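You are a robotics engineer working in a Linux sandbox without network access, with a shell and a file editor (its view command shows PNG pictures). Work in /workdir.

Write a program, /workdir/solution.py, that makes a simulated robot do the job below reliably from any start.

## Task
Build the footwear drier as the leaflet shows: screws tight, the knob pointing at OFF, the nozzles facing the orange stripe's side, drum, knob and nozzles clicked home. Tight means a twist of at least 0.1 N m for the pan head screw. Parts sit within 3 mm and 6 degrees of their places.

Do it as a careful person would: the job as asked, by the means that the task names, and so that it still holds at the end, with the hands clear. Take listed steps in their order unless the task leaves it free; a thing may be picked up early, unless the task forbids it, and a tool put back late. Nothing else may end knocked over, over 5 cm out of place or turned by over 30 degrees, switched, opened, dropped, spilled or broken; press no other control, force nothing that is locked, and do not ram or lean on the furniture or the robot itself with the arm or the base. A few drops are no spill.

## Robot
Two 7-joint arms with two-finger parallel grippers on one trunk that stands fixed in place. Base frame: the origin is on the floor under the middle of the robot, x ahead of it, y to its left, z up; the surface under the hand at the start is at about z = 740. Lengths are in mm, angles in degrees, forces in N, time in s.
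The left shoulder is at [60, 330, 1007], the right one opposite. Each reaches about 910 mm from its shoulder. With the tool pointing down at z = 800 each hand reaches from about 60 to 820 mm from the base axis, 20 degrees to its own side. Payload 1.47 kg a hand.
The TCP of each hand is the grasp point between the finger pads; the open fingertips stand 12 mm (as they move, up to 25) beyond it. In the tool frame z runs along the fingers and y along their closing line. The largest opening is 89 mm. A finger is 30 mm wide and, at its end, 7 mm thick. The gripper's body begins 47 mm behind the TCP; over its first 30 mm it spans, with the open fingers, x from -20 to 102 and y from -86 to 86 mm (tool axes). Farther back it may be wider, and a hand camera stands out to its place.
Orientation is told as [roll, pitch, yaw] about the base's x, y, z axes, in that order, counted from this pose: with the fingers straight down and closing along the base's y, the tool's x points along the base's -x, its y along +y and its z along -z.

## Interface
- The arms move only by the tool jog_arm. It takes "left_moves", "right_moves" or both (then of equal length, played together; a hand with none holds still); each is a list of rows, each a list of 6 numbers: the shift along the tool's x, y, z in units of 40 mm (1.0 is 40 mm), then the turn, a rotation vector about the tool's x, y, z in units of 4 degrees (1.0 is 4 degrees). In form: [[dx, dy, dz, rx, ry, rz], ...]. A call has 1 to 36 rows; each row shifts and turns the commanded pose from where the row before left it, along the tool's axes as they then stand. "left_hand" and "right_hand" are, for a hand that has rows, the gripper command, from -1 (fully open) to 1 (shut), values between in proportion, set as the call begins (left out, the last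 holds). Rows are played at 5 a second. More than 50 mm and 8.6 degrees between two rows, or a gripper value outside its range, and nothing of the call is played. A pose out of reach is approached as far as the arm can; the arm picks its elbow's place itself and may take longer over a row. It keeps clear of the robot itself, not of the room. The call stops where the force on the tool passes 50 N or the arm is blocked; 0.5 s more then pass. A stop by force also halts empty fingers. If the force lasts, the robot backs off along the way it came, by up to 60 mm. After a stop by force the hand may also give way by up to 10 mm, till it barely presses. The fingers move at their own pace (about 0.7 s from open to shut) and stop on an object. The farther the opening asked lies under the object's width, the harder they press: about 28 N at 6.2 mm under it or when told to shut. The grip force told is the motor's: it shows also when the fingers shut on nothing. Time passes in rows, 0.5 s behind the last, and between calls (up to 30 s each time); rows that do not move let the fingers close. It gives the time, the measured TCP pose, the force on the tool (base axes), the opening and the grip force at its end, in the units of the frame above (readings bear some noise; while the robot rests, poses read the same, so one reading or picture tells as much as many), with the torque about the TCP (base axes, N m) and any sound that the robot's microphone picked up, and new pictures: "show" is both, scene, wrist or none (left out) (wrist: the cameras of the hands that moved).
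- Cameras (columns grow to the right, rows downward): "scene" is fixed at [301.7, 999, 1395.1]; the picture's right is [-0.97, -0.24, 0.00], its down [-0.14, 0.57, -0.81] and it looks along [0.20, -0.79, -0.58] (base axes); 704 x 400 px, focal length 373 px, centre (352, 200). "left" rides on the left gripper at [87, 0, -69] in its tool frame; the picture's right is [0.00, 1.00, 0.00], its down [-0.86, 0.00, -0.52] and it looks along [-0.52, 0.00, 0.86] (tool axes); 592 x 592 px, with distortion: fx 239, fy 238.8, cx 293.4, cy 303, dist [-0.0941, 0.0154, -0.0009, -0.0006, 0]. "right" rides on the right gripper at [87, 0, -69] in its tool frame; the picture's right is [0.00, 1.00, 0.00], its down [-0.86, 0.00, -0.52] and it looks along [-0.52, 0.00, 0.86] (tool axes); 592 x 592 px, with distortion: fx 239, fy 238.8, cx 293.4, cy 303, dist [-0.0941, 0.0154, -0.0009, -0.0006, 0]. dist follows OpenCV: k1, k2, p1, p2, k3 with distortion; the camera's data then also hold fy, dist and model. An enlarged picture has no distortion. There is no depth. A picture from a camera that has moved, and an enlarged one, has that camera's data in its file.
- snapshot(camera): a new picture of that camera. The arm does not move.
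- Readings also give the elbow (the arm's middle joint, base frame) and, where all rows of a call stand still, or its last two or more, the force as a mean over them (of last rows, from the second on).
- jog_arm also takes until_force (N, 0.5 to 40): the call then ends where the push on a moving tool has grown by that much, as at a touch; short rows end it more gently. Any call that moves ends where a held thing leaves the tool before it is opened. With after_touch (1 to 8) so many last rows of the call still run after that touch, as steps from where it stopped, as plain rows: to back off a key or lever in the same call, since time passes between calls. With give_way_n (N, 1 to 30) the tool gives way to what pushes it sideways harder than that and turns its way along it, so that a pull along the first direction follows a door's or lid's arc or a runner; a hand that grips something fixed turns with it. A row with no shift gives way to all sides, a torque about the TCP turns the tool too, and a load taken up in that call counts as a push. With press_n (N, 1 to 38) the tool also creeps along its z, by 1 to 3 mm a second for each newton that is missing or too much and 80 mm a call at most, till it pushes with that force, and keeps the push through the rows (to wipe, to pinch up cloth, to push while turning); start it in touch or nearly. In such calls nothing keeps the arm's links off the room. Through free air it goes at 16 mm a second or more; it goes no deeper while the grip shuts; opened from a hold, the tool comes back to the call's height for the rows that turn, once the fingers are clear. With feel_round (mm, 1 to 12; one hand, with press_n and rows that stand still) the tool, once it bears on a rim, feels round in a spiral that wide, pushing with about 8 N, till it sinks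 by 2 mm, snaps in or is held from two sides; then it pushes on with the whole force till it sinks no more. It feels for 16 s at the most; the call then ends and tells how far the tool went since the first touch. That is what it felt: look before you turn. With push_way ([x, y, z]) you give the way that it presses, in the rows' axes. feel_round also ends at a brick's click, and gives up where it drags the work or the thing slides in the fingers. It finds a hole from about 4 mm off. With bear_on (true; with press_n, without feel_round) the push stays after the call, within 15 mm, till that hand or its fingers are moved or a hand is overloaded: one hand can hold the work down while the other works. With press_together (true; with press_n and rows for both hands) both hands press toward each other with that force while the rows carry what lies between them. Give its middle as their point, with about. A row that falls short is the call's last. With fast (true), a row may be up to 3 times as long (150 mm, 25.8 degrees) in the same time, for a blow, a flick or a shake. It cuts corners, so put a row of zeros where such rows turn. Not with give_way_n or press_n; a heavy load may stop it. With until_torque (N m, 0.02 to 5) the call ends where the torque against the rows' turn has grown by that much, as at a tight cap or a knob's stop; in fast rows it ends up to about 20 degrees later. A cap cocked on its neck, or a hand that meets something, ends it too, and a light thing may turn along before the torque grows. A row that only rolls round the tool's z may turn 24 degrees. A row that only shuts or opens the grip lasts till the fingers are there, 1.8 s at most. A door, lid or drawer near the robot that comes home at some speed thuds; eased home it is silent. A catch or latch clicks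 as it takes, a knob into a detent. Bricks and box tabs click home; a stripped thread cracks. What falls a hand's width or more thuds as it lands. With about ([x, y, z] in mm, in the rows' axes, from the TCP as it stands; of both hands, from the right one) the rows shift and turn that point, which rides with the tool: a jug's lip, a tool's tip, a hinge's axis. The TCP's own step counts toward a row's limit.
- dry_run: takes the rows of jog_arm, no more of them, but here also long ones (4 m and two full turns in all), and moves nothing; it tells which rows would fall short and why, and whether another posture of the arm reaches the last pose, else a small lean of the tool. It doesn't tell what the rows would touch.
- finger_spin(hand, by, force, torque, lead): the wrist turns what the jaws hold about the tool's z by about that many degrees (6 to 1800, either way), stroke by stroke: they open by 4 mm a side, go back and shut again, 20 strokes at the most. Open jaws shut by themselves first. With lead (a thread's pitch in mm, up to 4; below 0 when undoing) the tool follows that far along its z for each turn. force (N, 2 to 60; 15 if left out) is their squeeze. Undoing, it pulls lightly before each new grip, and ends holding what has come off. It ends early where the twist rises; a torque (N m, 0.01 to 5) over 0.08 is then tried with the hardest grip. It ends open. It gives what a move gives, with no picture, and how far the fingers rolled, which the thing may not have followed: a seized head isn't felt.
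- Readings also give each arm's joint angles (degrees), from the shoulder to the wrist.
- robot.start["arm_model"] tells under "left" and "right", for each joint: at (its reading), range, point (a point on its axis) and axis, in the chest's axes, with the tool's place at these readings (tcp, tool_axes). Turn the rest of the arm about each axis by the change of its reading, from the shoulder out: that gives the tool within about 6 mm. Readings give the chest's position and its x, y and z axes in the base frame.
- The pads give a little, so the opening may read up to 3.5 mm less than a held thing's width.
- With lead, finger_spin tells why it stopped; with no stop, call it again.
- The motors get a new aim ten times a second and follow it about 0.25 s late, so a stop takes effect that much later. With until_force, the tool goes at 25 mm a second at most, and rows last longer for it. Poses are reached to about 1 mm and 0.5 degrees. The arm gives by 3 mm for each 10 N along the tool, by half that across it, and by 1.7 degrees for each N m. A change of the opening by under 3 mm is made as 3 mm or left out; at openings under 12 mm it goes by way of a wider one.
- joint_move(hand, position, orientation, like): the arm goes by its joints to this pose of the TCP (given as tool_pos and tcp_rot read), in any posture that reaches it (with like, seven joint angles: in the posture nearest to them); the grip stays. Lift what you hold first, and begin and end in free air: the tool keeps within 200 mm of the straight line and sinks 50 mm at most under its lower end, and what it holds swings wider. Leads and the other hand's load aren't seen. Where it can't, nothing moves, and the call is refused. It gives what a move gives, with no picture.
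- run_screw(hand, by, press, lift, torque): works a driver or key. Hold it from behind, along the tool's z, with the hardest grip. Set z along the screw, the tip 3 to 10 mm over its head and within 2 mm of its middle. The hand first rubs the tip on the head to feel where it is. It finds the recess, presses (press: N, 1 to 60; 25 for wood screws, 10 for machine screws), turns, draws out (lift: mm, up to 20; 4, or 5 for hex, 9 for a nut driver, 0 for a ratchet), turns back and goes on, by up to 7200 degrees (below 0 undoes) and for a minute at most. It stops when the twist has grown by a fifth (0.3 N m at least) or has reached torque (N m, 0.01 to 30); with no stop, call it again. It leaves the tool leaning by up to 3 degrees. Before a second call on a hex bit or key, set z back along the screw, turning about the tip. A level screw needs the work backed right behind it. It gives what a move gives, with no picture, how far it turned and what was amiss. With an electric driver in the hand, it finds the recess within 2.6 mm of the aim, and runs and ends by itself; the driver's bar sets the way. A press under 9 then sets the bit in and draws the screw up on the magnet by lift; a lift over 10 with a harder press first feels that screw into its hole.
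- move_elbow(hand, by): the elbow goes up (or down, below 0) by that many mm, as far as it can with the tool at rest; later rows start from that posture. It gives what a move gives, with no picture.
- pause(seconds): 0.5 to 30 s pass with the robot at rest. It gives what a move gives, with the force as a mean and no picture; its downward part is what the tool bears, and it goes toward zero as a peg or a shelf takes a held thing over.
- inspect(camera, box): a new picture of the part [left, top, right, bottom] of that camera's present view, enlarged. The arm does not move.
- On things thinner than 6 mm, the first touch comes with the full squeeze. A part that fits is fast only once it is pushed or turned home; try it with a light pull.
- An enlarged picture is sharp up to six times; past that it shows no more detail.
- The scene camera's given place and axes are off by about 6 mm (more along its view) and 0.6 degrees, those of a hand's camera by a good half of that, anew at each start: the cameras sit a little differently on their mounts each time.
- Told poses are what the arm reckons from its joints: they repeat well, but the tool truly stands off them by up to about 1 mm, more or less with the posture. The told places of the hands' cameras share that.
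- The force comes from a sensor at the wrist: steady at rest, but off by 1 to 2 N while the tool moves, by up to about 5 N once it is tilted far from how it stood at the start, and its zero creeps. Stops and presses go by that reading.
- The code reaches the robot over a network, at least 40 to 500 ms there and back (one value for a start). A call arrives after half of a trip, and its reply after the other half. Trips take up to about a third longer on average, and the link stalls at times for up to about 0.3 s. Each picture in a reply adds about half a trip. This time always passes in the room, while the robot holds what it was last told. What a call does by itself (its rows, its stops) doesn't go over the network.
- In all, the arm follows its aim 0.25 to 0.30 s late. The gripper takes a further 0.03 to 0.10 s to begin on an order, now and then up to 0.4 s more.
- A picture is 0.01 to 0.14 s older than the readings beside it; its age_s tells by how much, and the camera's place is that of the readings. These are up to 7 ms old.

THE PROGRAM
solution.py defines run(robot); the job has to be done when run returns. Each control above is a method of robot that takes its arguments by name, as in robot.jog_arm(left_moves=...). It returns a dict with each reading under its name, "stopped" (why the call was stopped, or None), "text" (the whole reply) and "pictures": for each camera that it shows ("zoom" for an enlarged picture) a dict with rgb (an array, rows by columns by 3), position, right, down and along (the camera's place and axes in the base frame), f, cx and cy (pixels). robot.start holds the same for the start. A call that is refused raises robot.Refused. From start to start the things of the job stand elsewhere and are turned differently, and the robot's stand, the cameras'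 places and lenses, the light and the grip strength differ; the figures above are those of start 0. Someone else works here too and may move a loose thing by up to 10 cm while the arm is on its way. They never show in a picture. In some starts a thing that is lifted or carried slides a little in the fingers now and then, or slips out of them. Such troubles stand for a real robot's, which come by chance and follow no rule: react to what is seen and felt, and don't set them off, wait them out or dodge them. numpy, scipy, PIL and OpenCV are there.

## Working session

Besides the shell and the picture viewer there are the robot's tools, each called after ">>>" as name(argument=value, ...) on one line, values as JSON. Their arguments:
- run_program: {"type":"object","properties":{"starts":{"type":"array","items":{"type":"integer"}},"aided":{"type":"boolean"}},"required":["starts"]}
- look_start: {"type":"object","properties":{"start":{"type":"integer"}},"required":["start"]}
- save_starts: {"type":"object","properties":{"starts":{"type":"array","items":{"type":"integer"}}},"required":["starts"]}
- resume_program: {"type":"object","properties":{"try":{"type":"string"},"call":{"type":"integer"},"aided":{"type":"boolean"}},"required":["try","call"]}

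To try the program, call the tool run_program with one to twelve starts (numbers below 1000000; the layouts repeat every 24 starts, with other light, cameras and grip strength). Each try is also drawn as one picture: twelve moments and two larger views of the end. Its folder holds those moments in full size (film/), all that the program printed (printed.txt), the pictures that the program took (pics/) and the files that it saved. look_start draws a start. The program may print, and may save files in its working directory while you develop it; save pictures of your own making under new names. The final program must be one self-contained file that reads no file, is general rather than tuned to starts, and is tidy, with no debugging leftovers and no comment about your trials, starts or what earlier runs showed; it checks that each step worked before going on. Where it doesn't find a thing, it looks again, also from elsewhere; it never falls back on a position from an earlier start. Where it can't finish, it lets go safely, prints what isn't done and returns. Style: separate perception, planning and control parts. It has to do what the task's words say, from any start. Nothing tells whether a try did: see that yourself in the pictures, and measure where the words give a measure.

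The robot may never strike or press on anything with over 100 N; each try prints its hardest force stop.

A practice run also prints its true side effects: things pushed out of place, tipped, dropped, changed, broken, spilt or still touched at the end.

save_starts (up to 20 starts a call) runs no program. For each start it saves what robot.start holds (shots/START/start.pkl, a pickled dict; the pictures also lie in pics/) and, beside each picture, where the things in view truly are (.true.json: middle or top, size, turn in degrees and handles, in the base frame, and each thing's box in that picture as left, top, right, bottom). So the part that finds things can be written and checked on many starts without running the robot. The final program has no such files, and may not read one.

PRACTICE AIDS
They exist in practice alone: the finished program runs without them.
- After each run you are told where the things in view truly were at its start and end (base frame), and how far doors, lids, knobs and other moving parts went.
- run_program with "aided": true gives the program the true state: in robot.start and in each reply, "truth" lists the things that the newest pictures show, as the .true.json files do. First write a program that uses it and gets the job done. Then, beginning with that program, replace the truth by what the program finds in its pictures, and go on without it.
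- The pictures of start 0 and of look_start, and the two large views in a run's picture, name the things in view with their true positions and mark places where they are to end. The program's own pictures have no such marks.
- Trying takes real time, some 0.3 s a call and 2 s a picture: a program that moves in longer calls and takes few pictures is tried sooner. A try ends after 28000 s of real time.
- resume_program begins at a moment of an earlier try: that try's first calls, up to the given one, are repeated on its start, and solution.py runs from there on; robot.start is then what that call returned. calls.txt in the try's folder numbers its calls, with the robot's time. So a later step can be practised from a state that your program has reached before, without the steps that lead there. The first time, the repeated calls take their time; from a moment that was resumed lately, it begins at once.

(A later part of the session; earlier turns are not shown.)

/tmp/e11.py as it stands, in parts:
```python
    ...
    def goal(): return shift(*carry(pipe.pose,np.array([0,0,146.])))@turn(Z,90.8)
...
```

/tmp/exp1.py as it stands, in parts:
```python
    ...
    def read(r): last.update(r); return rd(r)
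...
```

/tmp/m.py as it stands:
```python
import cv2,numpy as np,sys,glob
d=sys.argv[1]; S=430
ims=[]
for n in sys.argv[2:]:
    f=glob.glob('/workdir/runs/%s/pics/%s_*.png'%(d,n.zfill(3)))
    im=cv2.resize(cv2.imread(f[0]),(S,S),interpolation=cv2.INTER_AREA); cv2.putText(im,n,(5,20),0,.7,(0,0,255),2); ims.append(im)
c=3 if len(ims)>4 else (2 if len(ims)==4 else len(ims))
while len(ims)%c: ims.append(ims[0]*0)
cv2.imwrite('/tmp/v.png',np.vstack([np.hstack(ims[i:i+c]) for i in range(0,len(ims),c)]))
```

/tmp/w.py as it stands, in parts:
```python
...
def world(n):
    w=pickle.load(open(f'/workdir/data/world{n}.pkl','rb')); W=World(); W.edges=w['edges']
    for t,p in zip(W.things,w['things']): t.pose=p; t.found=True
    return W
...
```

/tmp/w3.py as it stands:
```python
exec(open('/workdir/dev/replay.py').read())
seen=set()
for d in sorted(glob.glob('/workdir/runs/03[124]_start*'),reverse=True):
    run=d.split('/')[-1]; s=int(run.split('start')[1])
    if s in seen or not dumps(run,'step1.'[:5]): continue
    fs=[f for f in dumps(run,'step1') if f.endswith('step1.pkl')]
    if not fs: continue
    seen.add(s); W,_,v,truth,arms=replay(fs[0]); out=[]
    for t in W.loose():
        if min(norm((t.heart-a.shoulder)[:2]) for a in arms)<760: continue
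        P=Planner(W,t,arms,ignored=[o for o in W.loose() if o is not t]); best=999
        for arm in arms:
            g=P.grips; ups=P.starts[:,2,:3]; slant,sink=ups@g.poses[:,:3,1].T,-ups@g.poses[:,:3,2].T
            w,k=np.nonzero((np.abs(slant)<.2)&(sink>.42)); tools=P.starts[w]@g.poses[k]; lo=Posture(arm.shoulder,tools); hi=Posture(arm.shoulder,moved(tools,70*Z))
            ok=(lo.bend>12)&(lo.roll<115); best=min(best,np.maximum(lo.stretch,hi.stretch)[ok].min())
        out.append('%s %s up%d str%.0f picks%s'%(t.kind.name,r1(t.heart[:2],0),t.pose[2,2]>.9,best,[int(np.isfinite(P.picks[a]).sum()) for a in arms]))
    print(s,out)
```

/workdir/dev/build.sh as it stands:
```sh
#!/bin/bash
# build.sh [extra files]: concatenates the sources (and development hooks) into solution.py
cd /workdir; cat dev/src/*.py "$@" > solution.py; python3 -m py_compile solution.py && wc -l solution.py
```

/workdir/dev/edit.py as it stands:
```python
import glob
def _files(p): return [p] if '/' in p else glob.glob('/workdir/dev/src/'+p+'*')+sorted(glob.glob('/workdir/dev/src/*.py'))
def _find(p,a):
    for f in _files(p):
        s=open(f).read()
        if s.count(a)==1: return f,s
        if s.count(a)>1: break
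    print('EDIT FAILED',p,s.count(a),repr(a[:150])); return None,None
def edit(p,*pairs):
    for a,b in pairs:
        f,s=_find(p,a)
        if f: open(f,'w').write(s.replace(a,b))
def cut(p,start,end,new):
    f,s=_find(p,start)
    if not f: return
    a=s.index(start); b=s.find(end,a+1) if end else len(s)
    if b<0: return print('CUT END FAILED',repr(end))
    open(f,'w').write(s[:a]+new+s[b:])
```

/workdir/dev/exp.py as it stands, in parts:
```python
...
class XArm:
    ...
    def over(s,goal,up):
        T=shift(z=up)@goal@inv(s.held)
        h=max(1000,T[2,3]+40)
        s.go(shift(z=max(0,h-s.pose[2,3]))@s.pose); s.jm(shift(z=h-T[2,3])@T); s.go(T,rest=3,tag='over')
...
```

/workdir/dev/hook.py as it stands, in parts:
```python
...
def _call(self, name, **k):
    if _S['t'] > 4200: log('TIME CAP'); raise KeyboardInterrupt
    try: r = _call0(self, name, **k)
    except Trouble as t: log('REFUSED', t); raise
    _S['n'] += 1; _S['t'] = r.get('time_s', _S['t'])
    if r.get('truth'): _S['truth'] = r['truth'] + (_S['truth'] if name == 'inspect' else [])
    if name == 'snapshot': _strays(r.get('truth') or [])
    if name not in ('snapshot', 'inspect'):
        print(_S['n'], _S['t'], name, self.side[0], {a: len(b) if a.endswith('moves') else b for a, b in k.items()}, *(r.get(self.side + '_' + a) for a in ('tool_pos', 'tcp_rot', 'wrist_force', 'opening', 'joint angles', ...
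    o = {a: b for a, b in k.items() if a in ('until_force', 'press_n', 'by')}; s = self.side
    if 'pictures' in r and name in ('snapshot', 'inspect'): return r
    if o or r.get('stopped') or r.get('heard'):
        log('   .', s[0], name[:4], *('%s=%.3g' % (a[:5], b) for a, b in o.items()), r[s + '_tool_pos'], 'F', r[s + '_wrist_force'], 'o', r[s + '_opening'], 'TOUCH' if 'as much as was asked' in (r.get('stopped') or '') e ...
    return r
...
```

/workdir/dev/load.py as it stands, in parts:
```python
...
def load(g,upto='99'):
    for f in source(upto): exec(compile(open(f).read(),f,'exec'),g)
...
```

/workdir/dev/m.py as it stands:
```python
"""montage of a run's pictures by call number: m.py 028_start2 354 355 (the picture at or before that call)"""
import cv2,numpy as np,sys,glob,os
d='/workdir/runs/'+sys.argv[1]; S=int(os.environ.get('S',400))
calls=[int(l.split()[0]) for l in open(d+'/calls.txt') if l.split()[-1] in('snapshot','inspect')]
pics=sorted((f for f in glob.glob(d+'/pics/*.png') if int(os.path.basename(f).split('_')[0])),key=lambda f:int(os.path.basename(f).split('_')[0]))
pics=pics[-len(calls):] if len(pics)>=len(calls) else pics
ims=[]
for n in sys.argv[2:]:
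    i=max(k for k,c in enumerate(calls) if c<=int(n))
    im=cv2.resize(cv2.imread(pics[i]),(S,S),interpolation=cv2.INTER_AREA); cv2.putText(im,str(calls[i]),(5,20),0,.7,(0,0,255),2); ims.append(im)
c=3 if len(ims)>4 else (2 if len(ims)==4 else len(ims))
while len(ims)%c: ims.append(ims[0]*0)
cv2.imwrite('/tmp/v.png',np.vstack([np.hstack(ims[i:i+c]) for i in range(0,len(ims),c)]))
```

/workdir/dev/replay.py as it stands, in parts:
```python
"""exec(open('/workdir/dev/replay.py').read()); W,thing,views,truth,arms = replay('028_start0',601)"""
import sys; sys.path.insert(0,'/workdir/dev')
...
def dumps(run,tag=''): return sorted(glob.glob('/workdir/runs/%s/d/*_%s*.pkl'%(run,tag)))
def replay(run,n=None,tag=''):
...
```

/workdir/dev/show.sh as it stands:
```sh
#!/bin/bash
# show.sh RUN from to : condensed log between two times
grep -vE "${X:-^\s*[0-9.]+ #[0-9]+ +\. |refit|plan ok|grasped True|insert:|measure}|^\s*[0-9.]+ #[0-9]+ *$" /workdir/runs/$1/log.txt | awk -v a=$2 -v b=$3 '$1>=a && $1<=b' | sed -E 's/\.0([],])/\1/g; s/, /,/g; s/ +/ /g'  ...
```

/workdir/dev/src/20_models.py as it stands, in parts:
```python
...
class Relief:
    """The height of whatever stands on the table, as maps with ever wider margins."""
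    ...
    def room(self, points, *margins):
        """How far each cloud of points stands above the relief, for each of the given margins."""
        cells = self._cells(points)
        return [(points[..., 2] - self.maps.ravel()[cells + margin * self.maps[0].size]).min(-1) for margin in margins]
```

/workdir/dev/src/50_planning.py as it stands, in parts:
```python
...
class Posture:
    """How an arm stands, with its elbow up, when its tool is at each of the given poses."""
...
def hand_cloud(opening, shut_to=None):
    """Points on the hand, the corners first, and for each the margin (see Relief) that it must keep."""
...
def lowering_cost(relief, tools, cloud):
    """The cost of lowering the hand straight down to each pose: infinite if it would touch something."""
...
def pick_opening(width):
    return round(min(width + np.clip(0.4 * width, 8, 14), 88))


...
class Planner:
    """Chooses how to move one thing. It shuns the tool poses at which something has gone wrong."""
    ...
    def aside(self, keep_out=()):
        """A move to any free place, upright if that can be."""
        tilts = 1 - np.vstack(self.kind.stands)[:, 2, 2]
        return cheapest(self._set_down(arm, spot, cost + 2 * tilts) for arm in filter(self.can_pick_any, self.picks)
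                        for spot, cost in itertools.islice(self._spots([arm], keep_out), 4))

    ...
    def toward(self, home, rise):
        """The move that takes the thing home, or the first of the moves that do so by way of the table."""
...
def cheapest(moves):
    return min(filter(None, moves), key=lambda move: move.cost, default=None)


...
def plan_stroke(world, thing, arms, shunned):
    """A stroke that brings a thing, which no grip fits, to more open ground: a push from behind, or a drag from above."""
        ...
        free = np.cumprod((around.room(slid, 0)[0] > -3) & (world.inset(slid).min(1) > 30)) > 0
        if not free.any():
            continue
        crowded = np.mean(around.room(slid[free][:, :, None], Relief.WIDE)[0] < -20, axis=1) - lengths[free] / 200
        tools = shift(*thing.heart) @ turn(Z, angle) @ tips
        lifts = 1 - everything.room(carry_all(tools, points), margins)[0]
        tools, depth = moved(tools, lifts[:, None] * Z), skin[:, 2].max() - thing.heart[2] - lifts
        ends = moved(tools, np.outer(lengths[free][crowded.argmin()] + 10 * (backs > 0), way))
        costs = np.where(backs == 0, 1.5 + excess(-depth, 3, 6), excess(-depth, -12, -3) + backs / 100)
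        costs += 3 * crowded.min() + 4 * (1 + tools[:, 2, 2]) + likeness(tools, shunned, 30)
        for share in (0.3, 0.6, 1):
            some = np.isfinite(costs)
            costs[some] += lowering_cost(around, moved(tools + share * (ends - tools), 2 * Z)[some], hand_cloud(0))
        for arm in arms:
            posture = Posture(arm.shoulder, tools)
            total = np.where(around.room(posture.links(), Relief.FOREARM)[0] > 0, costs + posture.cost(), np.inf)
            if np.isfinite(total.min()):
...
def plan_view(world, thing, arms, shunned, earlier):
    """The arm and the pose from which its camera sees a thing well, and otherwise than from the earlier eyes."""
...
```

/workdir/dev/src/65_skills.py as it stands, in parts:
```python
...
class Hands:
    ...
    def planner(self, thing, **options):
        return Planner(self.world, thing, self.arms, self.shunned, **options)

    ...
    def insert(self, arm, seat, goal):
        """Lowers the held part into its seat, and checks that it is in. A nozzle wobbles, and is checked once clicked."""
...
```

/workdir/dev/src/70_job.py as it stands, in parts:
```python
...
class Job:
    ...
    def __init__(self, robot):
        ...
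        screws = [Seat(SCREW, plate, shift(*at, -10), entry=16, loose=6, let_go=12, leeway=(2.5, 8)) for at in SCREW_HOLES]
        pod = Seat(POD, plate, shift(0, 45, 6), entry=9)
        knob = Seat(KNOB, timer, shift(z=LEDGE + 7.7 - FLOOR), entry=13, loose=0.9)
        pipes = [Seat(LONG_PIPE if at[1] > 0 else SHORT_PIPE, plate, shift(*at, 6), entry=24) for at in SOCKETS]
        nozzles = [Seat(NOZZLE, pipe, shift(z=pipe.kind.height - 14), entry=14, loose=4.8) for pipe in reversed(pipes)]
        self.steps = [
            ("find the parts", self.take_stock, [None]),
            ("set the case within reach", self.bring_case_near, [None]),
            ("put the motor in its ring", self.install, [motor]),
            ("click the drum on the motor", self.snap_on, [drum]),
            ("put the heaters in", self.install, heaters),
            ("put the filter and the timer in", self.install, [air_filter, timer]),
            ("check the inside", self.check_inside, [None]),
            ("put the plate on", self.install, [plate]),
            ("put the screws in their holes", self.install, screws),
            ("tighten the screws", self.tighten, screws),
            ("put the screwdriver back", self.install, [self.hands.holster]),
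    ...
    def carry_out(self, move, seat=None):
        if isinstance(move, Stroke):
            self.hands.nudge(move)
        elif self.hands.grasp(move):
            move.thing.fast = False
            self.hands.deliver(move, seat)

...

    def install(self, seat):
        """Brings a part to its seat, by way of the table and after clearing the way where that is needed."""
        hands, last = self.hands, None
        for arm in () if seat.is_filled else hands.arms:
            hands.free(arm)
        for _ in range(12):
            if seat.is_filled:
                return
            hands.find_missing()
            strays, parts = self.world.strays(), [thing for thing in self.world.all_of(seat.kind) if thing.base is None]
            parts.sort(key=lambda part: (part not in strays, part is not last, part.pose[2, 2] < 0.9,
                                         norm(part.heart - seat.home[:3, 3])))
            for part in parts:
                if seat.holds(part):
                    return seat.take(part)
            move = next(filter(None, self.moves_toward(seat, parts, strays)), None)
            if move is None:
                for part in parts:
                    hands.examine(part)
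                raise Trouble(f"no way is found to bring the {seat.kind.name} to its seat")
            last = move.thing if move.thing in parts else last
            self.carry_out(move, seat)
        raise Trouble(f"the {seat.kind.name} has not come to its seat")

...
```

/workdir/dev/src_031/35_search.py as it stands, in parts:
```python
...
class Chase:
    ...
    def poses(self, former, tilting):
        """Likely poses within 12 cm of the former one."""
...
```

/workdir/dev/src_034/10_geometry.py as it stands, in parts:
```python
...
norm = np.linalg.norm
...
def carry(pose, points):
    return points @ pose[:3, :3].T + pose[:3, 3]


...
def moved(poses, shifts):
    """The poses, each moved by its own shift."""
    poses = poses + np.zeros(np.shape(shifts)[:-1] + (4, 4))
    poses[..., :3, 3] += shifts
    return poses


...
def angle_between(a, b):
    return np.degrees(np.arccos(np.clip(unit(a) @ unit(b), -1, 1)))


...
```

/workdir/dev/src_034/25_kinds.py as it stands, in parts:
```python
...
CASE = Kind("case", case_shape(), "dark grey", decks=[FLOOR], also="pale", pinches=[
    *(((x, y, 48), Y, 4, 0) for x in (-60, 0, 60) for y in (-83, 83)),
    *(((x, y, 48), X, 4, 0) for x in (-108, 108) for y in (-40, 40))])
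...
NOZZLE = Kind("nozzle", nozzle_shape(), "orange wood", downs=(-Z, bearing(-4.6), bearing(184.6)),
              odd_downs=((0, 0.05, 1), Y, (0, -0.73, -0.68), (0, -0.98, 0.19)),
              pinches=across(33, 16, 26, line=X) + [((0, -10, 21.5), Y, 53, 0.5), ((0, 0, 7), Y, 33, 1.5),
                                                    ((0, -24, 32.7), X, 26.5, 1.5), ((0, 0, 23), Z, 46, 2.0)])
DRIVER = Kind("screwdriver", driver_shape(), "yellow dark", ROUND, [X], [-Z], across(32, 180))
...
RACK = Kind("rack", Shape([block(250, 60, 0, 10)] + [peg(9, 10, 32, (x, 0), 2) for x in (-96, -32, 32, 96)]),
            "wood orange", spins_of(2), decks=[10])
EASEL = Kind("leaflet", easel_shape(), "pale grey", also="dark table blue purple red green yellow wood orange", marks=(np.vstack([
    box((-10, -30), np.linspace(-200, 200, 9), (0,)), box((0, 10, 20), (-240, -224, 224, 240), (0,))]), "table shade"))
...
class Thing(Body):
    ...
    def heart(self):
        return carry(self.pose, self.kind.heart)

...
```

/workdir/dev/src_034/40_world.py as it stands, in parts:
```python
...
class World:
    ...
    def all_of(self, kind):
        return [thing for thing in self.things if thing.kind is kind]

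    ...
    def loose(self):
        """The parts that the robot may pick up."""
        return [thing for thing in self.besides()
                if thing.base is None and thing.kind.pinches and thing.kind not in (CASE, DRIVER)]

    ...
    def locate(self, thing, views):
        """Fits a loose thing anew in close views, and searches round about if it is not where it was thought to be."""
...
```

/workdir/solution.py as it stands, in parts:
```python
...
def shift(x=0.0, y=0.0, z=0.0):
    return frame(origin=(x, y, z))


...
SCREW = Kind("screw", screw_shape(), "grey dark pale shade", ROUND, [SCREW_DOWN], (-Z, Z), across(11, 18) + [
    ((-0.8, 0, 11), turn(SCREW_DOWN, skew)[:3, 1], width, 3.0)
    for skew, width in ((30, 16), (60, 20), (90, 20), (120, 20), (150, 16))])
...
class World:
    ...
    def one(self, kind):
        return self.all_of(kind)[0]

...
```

```bash
cd /workdir; cat > /tmp/t35.py <<'EOF'
import time
exec(open('/workdir/dev/replay.py').read())
def desc(m):
    if not m: return 'NONE'
    a, b = m.start @ m.grip, m.goal @ m.grip; P = Posture(m.arm.shoulder, np.array([a, moved(a,70*Z), b]))
    return '%s %s c%.1f w%d lean %d/%d str %s cross %s %s' % (m.thing.kind.name, m.arm.side[0], m.cost, m.width, angle_between(a[:3, 2], -Z), angle_between(b[:3, 2], -Z), P.stretch.round(), P.crossing.round(), m.final)
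W,_,v,truth,arms=replay('034_start16',690,'trouble')
for seat in W.job.outer_seats:
    if seat.kind is SHORT_PIPE and not seat.is_filled:
        for p in W.all_of(SHORT_PIPE):
            if p.base is None:
                t=time.time(); print(p.heart.round(), desc(Planner(W,p,arms).toward(seat.target,seat.rise)), round(time.time()-t,1))
# all steps of earlier runs: is there still a plan, and at what cost?
for run in ('034_start20','034_start21','034_start14','034_start18'):
    out=[]
    for f in sorted(dumps(run,'step'),key=lambda f:int(f.split('step')[-1][:-4])):
        W,_,v,truth,arms=replay(f); k=W.st['step']; seats=[(s,x) for _,s,xs in W.job.steps for x in xs]; seat=seats[k][1]
        if seat is None or seat.is_filled or seat.kind is DRIVER: continue
        t=time.time(); ms=[Planner(W,p,arms).toward(seat.target,seat.rise) for p in W.all_of(seat.kind) if p.base is None and p.found]
        m=cheapest(ms); out.append('%s:%s(%.0fs)'%(seat.kind.name[:5],m and round(m.cost,1),time.time()-t))
    print(run,' '.join(out),flush=True)
EOF
python3 /tmp/t35.py
```

```text
[900.  39. 791.] NONE 0.9
034_start20 motor:1.4(0s) drum:1.4(0s) heate:1.1(0s) heate:1.1(0s) filte:1.7(0s) timer:1.5(0s) plate:3.3(1s) screw:8.5(2s) screw:8.4(1s) pod:1.5(0s) knob:2.0(1s) long :1.9(1s) long :1.6(0s) short:2.5(1s) short:1.8(1s) nozzl:1.6(40s) nozzl:9.9(18s) nozzl:7.5(26s) nozzl:13.6(12s)
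034_start21 motor:1.5(0s) drum:1.4(0s) heate:0.8(0s) heate:0.9(0s) filte:1.6(0s) timer:2.0(0s) plate:1.6(0s) screw:11.1(2s) screw:13.4(1s) pod:1.5(0s) knob:2.2(0s) long :0.5(1s) long :1.4(1s) short:1.6(4s) short:5.4(3s) nozzl:6.6(47s) nozzl:9.5(29s) nozzl:9.7(21s) nozzl:13.9(7s)
034_start14 motor:1.5(0s) drum:1.4(0s) heate:2.5(4s) heate:2.6(0s) filte:1.6(0s) timer:1.2(0s) plate:2.2(0s) screw:11.5(1s) screw:10.7(2s) pod:1.5(0s) knob:2.4(0s) long :3.2(5s) long :1.4(0s) short:3.8(3s) short:0.9(0s) nozzl:7.8(51s) nozzl:9.4(33s) nozzl:7.2(28s) nozzl:14.0(6s)
034_start18 motor:1.5(0s) drum:1.7(0s) heate:1.1(0s) heate:0.9(0s) filte:1.6(0s) timer:0.7(0s) plate:1.9(0s) screw:14.5(1s) screw:None(0s) pod:2.4(0s) knob:1.8(0s) long :2.0(0s) long :1.5(0s) short:1.2(1s) short:0.3(1s) nozzl:8.7(38s) nozzl:11.2(30s) nozzl:7.7(19s) nozzl:13.7(6s)
```

```bash
cd /workdir; cat > /tmp/t36.py <<'EOF'
exec(open('/workdir/dev/replay.py').read())
W,_,v,truth,arms=replay('034_start16',690,'trouble')
print([(t.kind.name,t.heart.round().tolist(),t.base is not None) for t in W.things if t.kind in (SHORT_PIPE,LONG_PIPE,RACK,CASE,EASEL,NOZZLE)])
t=[p for p in W.all_of(SHORT_PIPE) if p.base is None][0]
P=Planner(W,t,arms)
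for arm in arms:
    g=P.grips; ups=P.starts[:,2,:3]; slant,sink=ups@g.poses[:,:3,1].T,-ups@g.poses[:,:3,2].T
    w,k=np.nonzero((np.abs(slant)<.2)&(sink>.2)); tools=P.starts[w]@g.poses[k]; lo=Posture(arm.shoulder,tools); hi=Posture(arm.shoulder,moved(tools,70*Z))
    s=np.maximum(lo.stretch,hi.stretch); o=np.argsort(s)[:400:25]
    links=P.around.room(lo.links(),Relief.FOREARM)[0]; lc=lowering_cost(P.around,tools[o],hand_cloud(pick_opening(g.widths[0]),round(g.widths[0])))
    print(arm.side,np.isfinite(P.picks[arm]).sum())
    for i,c in zip(o,lc): print('  sink %.2f str %.0f/%.0f bend %.0f/%.0f roll %.0f/%.0f tw %.0f cross %.0f links %.0f low %.1f'%(sink[w[i],k[i]],lo.stretch[i],hi.stretch[i],lo.bend[i],hi.bend[i],lo.roll[i],hi.roll[i],lo.twist[i],lo.crossing[i],links[i],c)) if s[i]<650 else None
EOF
python3 /tmp/t36.py
```

```text
[('leaflet', [958.0, 328.0, 876.0], False), ('case', [584.0, 260.0, 759.0], False), ('rack', [748.0, -77.0, 748.0], False), ('long pipe', [647.0, 317.0, 877.0], True), ('long pipe', [618.0, 180.0, 877.0], True), ('short pipe', [900.0, 39.0, 791.0], False), ('short pipe', [549.0, 338.0, 847.0], True), ('nozzle', [667.0, 17.0, 765.0], False), ('nozzle', [662.0, -43.0, 756.0], False), ('nozzle', [565.0, 5.0, 756.0], False), ('nozzle', [531.0, -116.0, 756.0], False)]
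left 0
  sink 0.71 str 641/639 bend 21/26 roll 15/13 tw -160 cross 751 links -41 low 0.3
  sink 0.71 str 645/639 bend 20/23 roll 17/15 tw -23 cross 762 links -93 low 0.3
  sink 0.56 str 646/638 bend 24/25 roll 54/54 tw 85 cross 708 links -32 low 0.0
  sink 0.38 str 648/640 bend 24/24 roll 78/80 tw 57 cross 786 links -84 low 1.1
  sink 0.71 str 649/649 bend 30/34 roll 13/11 tw 163 cross 768 links -47 low 0.3
  sink 0.56 str 649/643 bend 27/26 roll 48/51 tw -102 cross 715 links -47 low inf
  sink 0.56 str 650/646 bend 29/29 roll 47/47 tw 110 cross 780 links -76 low 0.3
  sink 0.71 str 650/648 bend 29/32 roll 13/12 tw 162 cross 769 links -59 low 0.3
  sink 0.56 str 650/645 bend 27/27 roll 49/51 tw 106 cross 779 links -97 low 0.3
right 0
```

```bash
cd /workdir; python3 /tmp/w3.py 2>&1 | grep -v "\[\]" | cut -c1-220; python3 - <<'EOF'
import json,glob
for s in range(24):
    fs=glob.glob('/workdir/shots/%d/pics/*.true.json'%s)+glob.glob('/workdir/shots/%d/*.true.json'%s)
    far=set()
    for f in fs:
        d=json.load(open(f)); d=d if isinstance(d,list) else d.get('things',d)
        for t in d:
            c=t.get('centre') or t.get('middle') or t.get('top')
            if c is None: continue
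            r=min(((c[0]-60)**2+(c[1]-y)**2)**.5 for y in (330,-330))
            if r>800 and 'leaf' not in t['name'] and 'table' not in t['name']: far.add((t['name'],round(c[0]),round(c[1]),round(r)))
    if far: print(s,far)
EOF
sed -n 30,62p dev/src/25_kinds.py | grep -n -A8 "def pipe_kind"
```

```text
21 ['short pipe [908.0, -208.0] up1 str615 picks[0, 754]', 'short pipe [815.0, -149.0] up1 str557 picks[2, 3231]']
20 ['long pipe [812.0, -79.0] up1 str563 picks[848, 2447]', 'long pipe [826.0, -141.0] up1 str560 picks[32, 2576]']
19 ['short pipe [847.0, -81.0] up1 str598 picks[8, 1834]']
18 ['long pipe [827.0, -132.0] up1 str568 picks[62, 2424]', 'long pipe [821.0, -196.0] up1 str551 picks[0, 3017]']
16 ['short pipe [901.0, 40.0] up1 str641 picks[8, 0]']
15 ['short pipe [852.0, 5.0] up0 str612 picks[38, 28]']
14 ['short pipe [891.0, -27.0] up1 str635 picks[0, 36]']
12 ['short pipe [874.0, -56.0] up1 str614 picks[0, 656]']
13 ['long pipe [771.0, -45.0] up1 str547 picks[2158, 3202]']
10 ['short pipe [832.0, -36.0] up1 str599 picks[686, 1672]']
9 ['long pipe [803.0, -133.0] up1 str550 picks[380, 3200]']
7 ['plate [766.0, 622.0] up1 str555 picks[82, 0]', 'short pipe [842.0, -219.0] up1 str571 picks[0, 2825]']
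6 ['short pipe [826.0, 112.0] up1 str575 picks[1789, 42]']
5 ['short pipe [861.0, -31.0] up1 str612 picks[104, 722]']
3 ['heater [828.0, -93.0] up1 str598 picks[0, 62]']
2 ['short pipe [810.0, 32.0] up1 str587 picks[2212, 1464]']
1 ['short pipe [785.0, -42.0] up1 str560 picks[1918, 3111]']
2 {('short pipe', 810, 32, 807)}
3 {('heater block', 827, -94, 802)}
5 {('short pipe', 861, -31, 855)}
10 {('short pipe', 832, -37, 826)}
12 {('short pipe', 875, -57, 860)}
14 {('short pipe', 890, -29, 883)}
15 {('short pipe', 853, 5, 857)}
16 {('short pipe', 902, 39, 891)}
19 {('short pipe', 847, -82, 825)}
21 {('short pipe', 908, -208, 857)}
24:def pipe_kind(name, length, colours):
25-    spins = [spin @ about((0, 0, length / 2), turn(X, flip)) for flip in (0, 180) for spin in ROUND]
26-    return Kind(name, pipe_shape(length), colours, spins, odd_downs=[X], also="dark",
27-                pinches=across(26, length - 20) + across(26, length - 8, length - 45, cost=0.4))
28-
29-
30-ROUND = spins_of(24)
31-CASE = Kind("case", case_shape(), "dark grey", decks=[FLOOR], also="pale", pinches=[
32-    *(((x, y, 48), Y, 4, 0) for x in (-60, 0, 60) for y in (-83, 83)),
```

```bash
cd /workdir; cat > /tmp/e36.py <<'EOF'
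import sys; sys.path.insert(0,'/workdir/dev')
from edit import *
edit('70',("""            ("put the motor in its ring",""","""            ("fetch the farthest parts", self.fetch_far_parts, [None]),
            ("put the motor in its ring","""),
("""    def install(self, seat):""",'''    def fetch_far_parts(self):
        """Sets the parts at the very end of the reach nearer, while the drier is still low enough to reach over."""
        for thing, _ in itertools.product(self.world.loose(), range(3)):
            is_far = min(norm((thing.heart - arm.shoulder)[:2]) for arm in self.hands.arms) > 870
            move = thing.found and is_far and self.hands.planner(thing).aside()
            if move:
                self.carry_out(move)

    def install(self, seat):'''))
EOF
python3 /tmp/e36.py; dev/build.sh dev/hook.py; S=330 python3 dev/m.py 034_start18 349 362 406 418 449 462; X='plan ok|refit|locate|EXAMINE' N=40 W=120 dev/show.sh 034_start18 820 1075
```

```text
3142 solution.py
 820.2 #405 STRAY pan head screw is [422,556,744] tilt 79 yaw 96.0 believed [422,542,756] loose
 820.2 #406 plan NONE screw 
 820.2 #406 plan NONE screw 
 820.2 #406 plan NONE screw 
 820.2 #406 plan NONE screw 
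 820.2 #406 plan NONE screw 
 820.2 #406 plan NONE screw 
 820.2 #406 plan NONE screw 
 820.2 #406 plan NONE screw 
 820.2 #406 plan NONE screw 
 820.2 #406 NUDGE screw l c2.2 [423,558,745] [416,563,777] [406,622,777]
 837.2 #408 . l jog_ until=12 [415.8,562.5,807.6] F [0,-0.1,-0.3] o 0.0 
 841.9 #409 . l jog_ until=3 [415.9,562.2,789.1] F [0.2,0.1,-0.1] o 0.0 
 846.2 #410 . l jog_ until=3 [416.1,563,773.5] F [0,0.2,0.3] o 0.0 TOUCH 
 847.2 #411 . l jog_ until=8 [416.3,562.9,773.5] F [-0.3,1.3,2.7] o 0.0 
 851.8 #412 . l jog_ until=8 [405.6,621.5,771.9] F [0,0,-0.1] o 0.0 
 862.5 #415 . l jog_ until=12 [376.9,583.8,805.5] F [0,0.1,-0.1] o 88.7 
 863.6 #418 plan NONE screw 
 863.6 #418 plan NONE screw 
 863.6 #418 plan NONE screw 
 863.6 #418 plan NONE screw 
 863.6 #418 plan NONE screw 
 863.6 #418 plan NONE screw 
 863.6 #418 plan NONE screw 
 863.6 #418 plan NONE screw 
 863.6 #418 plan NONE screw 
 863.6 #418 NUDGE screw l c2.2 [422,558,745] [422,559,782] [412,618,782]
 885.3 #422 . l jog_ until=12 [422.3,558.1,812.3] F [0.1,-0.7,-1] o 0.0 
 890.0 #423 . l jog_ until=3 [422.7,558.5,793.8] F [0.2,-0.7,-1] o 0.0 
 894.0 #424 . l jog_ until=3 [422.7,558.7,778.8] F [0.1,-0.7,-0.1] o 0.0 TOUCH 
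 895.1 #425 . l jog_ until=8 [422.8,558.8,778.6] F [0.5,-1,1.6] o 0.0 
 899.9 #426 . l jog_ until=8 [411.8,617.3,777.5] F [0.5,-0.8,-0.8] o 0.0 
 915.3 #430 . l jog_ until=12 [376.8,584.5,806.2] F [0,0.2,0] o 88.7 
 916.4 #433 plan NONE screw 
 916.4 #433 plan NONE screw 
 916.4 #433 plan NONE screw 
 916.4 #433 plan NONE screw 
 916.4 #433 plan NONE screw 
 916.4 #433 plan NONE screw 
 916.4 #433 plan NONE screw 
```

View /tmp/v.png

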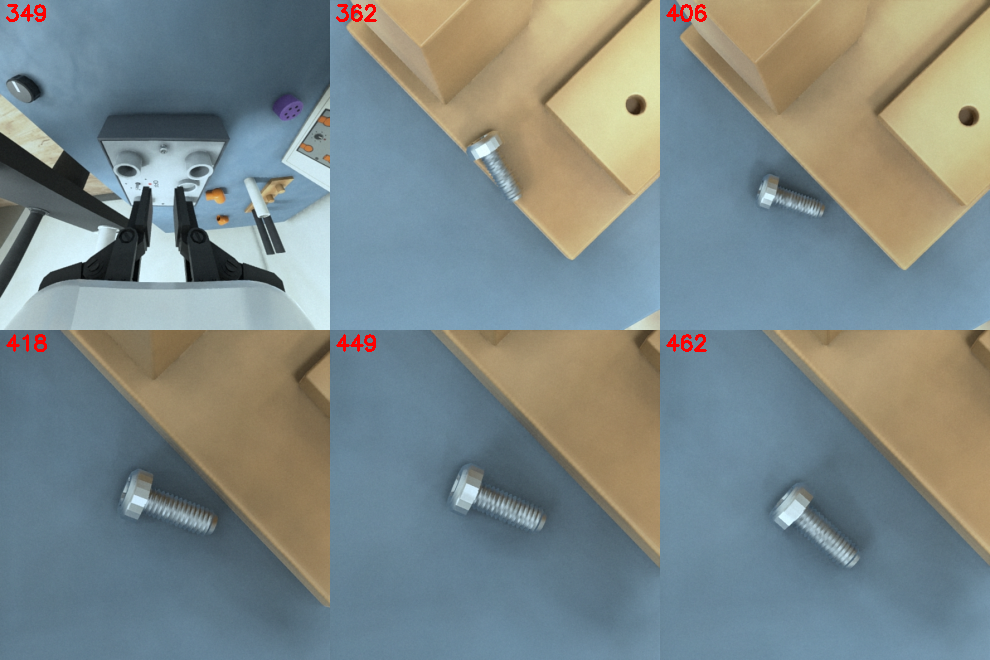

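```bash
cd /workdir; sed -i 's/costs = np.where(backs == 0, 1.5 + excess(-depth, 3, 6)/costs = np.where(backs == 0, 4 + excess(-depth, 3, 6)/' dev/src/50_planning.py; cat > /tmp/t37.py <<'EOF'
import time
exec(open('/workdir/dev/replay.py').read())
for run,n in (('034_start18',362),('034_start18',418),('034_start18',433),('034_start18',462),('034_start14',743),('034_start15',882),('034_start15',848)):
    W,t,v,truth,arms=replay(run,n,'locate'); W.locate(t,v); t0=time.time()
    s=plan_stroke(W,t,arms,[])
    print(run,n,t.heart.round(),s and (round(s.cost,1),s.on_top,round(angle_between(s.start[:3,2],-Z)),s.start[:3,3].round(),(s.end-s.start)[:3,3].round(),carry(s.start,hand_cloud(0)[0])[:,2].min().round(1)),round(time.time()-t0))
EOF
python3 /tmp/t37.py
```

```text
034_start18 362 [422. 544. 757.] (np.float64(5.6), np.False_, 32, array([393., 544., 782.]), array([20.,  0.,  0.]), np.float64(753.2)) 1
034_start18 418 [422. 558. 745.] (np.float64(4.7), np.True_, 32, array([422., 559., 782.]), array([-10.,  59.,   0.]), np.float64(753.1)) 1
034_start18 433 [419. 563. 745.] (np.float64(4.3), np.True_, 32, array([414., 559., 782.]), array([-10.,  59.,   0.]), np.float64(752.5)) 1
034_start18 462 [416. 566. 745.] (np.float64(1.5), np.False_, 32, array([409., 557., 775.]), array([35., 61.,  0.]), np.float64(746.2)) 1
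034_start14 743 [560. 665. 745.] (np.float64(0.5), np.False_, 18, array([563., 647., 770.]), array([-35.,  61.,   0.]), np.float64(741.6)) 1
034_start15 882 [611.  85. 745.] (np.float64(2.0), np.False_, 32, array([581.,  79., 768.]), array([60.,  0.,  0.]), np.float64(743.3)) 1
034_start15 848 [616.  87. 745.] (np.float64(2.9), np.False_, 0, array([644.,  87., 766.]), array([-70.,   0.,   0.]), np.float64(741.6)) 1
```

```bash
cd /workdir; sed -i 's/costs = np.where(backs == 0, 4 + excess(-depth, 3, 6)/costs = np.where(backs == 0, 3 + excess(-depth, 3, 6)/' dev/src/50_planning.py; grep -n "backs == 0, " dev/src/50_planning.py; grep -c "fetch_far_parts" dev/src/70_job.py; ls dev/stop.txt dev/resume.txt 2>&1; sed -i 's/> 4200: log/> 5200: log/' dev/hook.py; dev/build.sh dev/hook.py; python3 -c "import ast;ast.parse(open('solution.py').read())"; rm -rf dev/src_035; cp -r dev/src dev/src_035
cat > /tmp/t38.py <<'EOF'
import time
exec(open('/workdir/dev/replay.py').read())
for run in ('034_start16','034_start14'):
    f=[f for f in dumps(run,'step2') if f.endswith('step2.pkl')][0]
    W,_,v,truth,arms=replay(f)
    for t in W.loose():
        if min(norm((t.heart - arm.shoulder)[:2]) for arm in arms) > 870:
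            m=Planner(W,t,arms).aside(); print(run,t.kind.name,m and (m.cost,m.arm.side,m.goal[:3,3].round(),m.goal[2,2],Posture(m.arm.shoulder,np.array([m.start@m.grip,shift(z=70)@m.start@m.grip])).stretch))
W,t,v,truth,arms=replay(dumps('034_start17','trouble')[0])
s=W.one(SCREW); print(plan_view(W,s,arms,[],[])[0].side)
EOF
python3 /tmp/t38.py
```

```text
377:        costs = np.where(backs == 0, 3 + excess(-depth, 3, 6), excess(-depth, -12, -3) + backs / 100)
2
ls: cannot access 'dev/stop.txt': No such file or directory
ls: cannot access 'dev/resume.txt': No such file or directory
3142 solution.py
034_start16 short pipe (np.float64(8.850293411093817), 'left', array([764., 164., 740.]), np.float64(1.0000000000000002), array([640.62814792, 639.36369354]))
034_start14 short pipe (np.float64(11.482711457638308), 'right', array([ 704., -372.,  740.]), np.float64(1.0), array([643.92281321, 637.98630445]))
left
```

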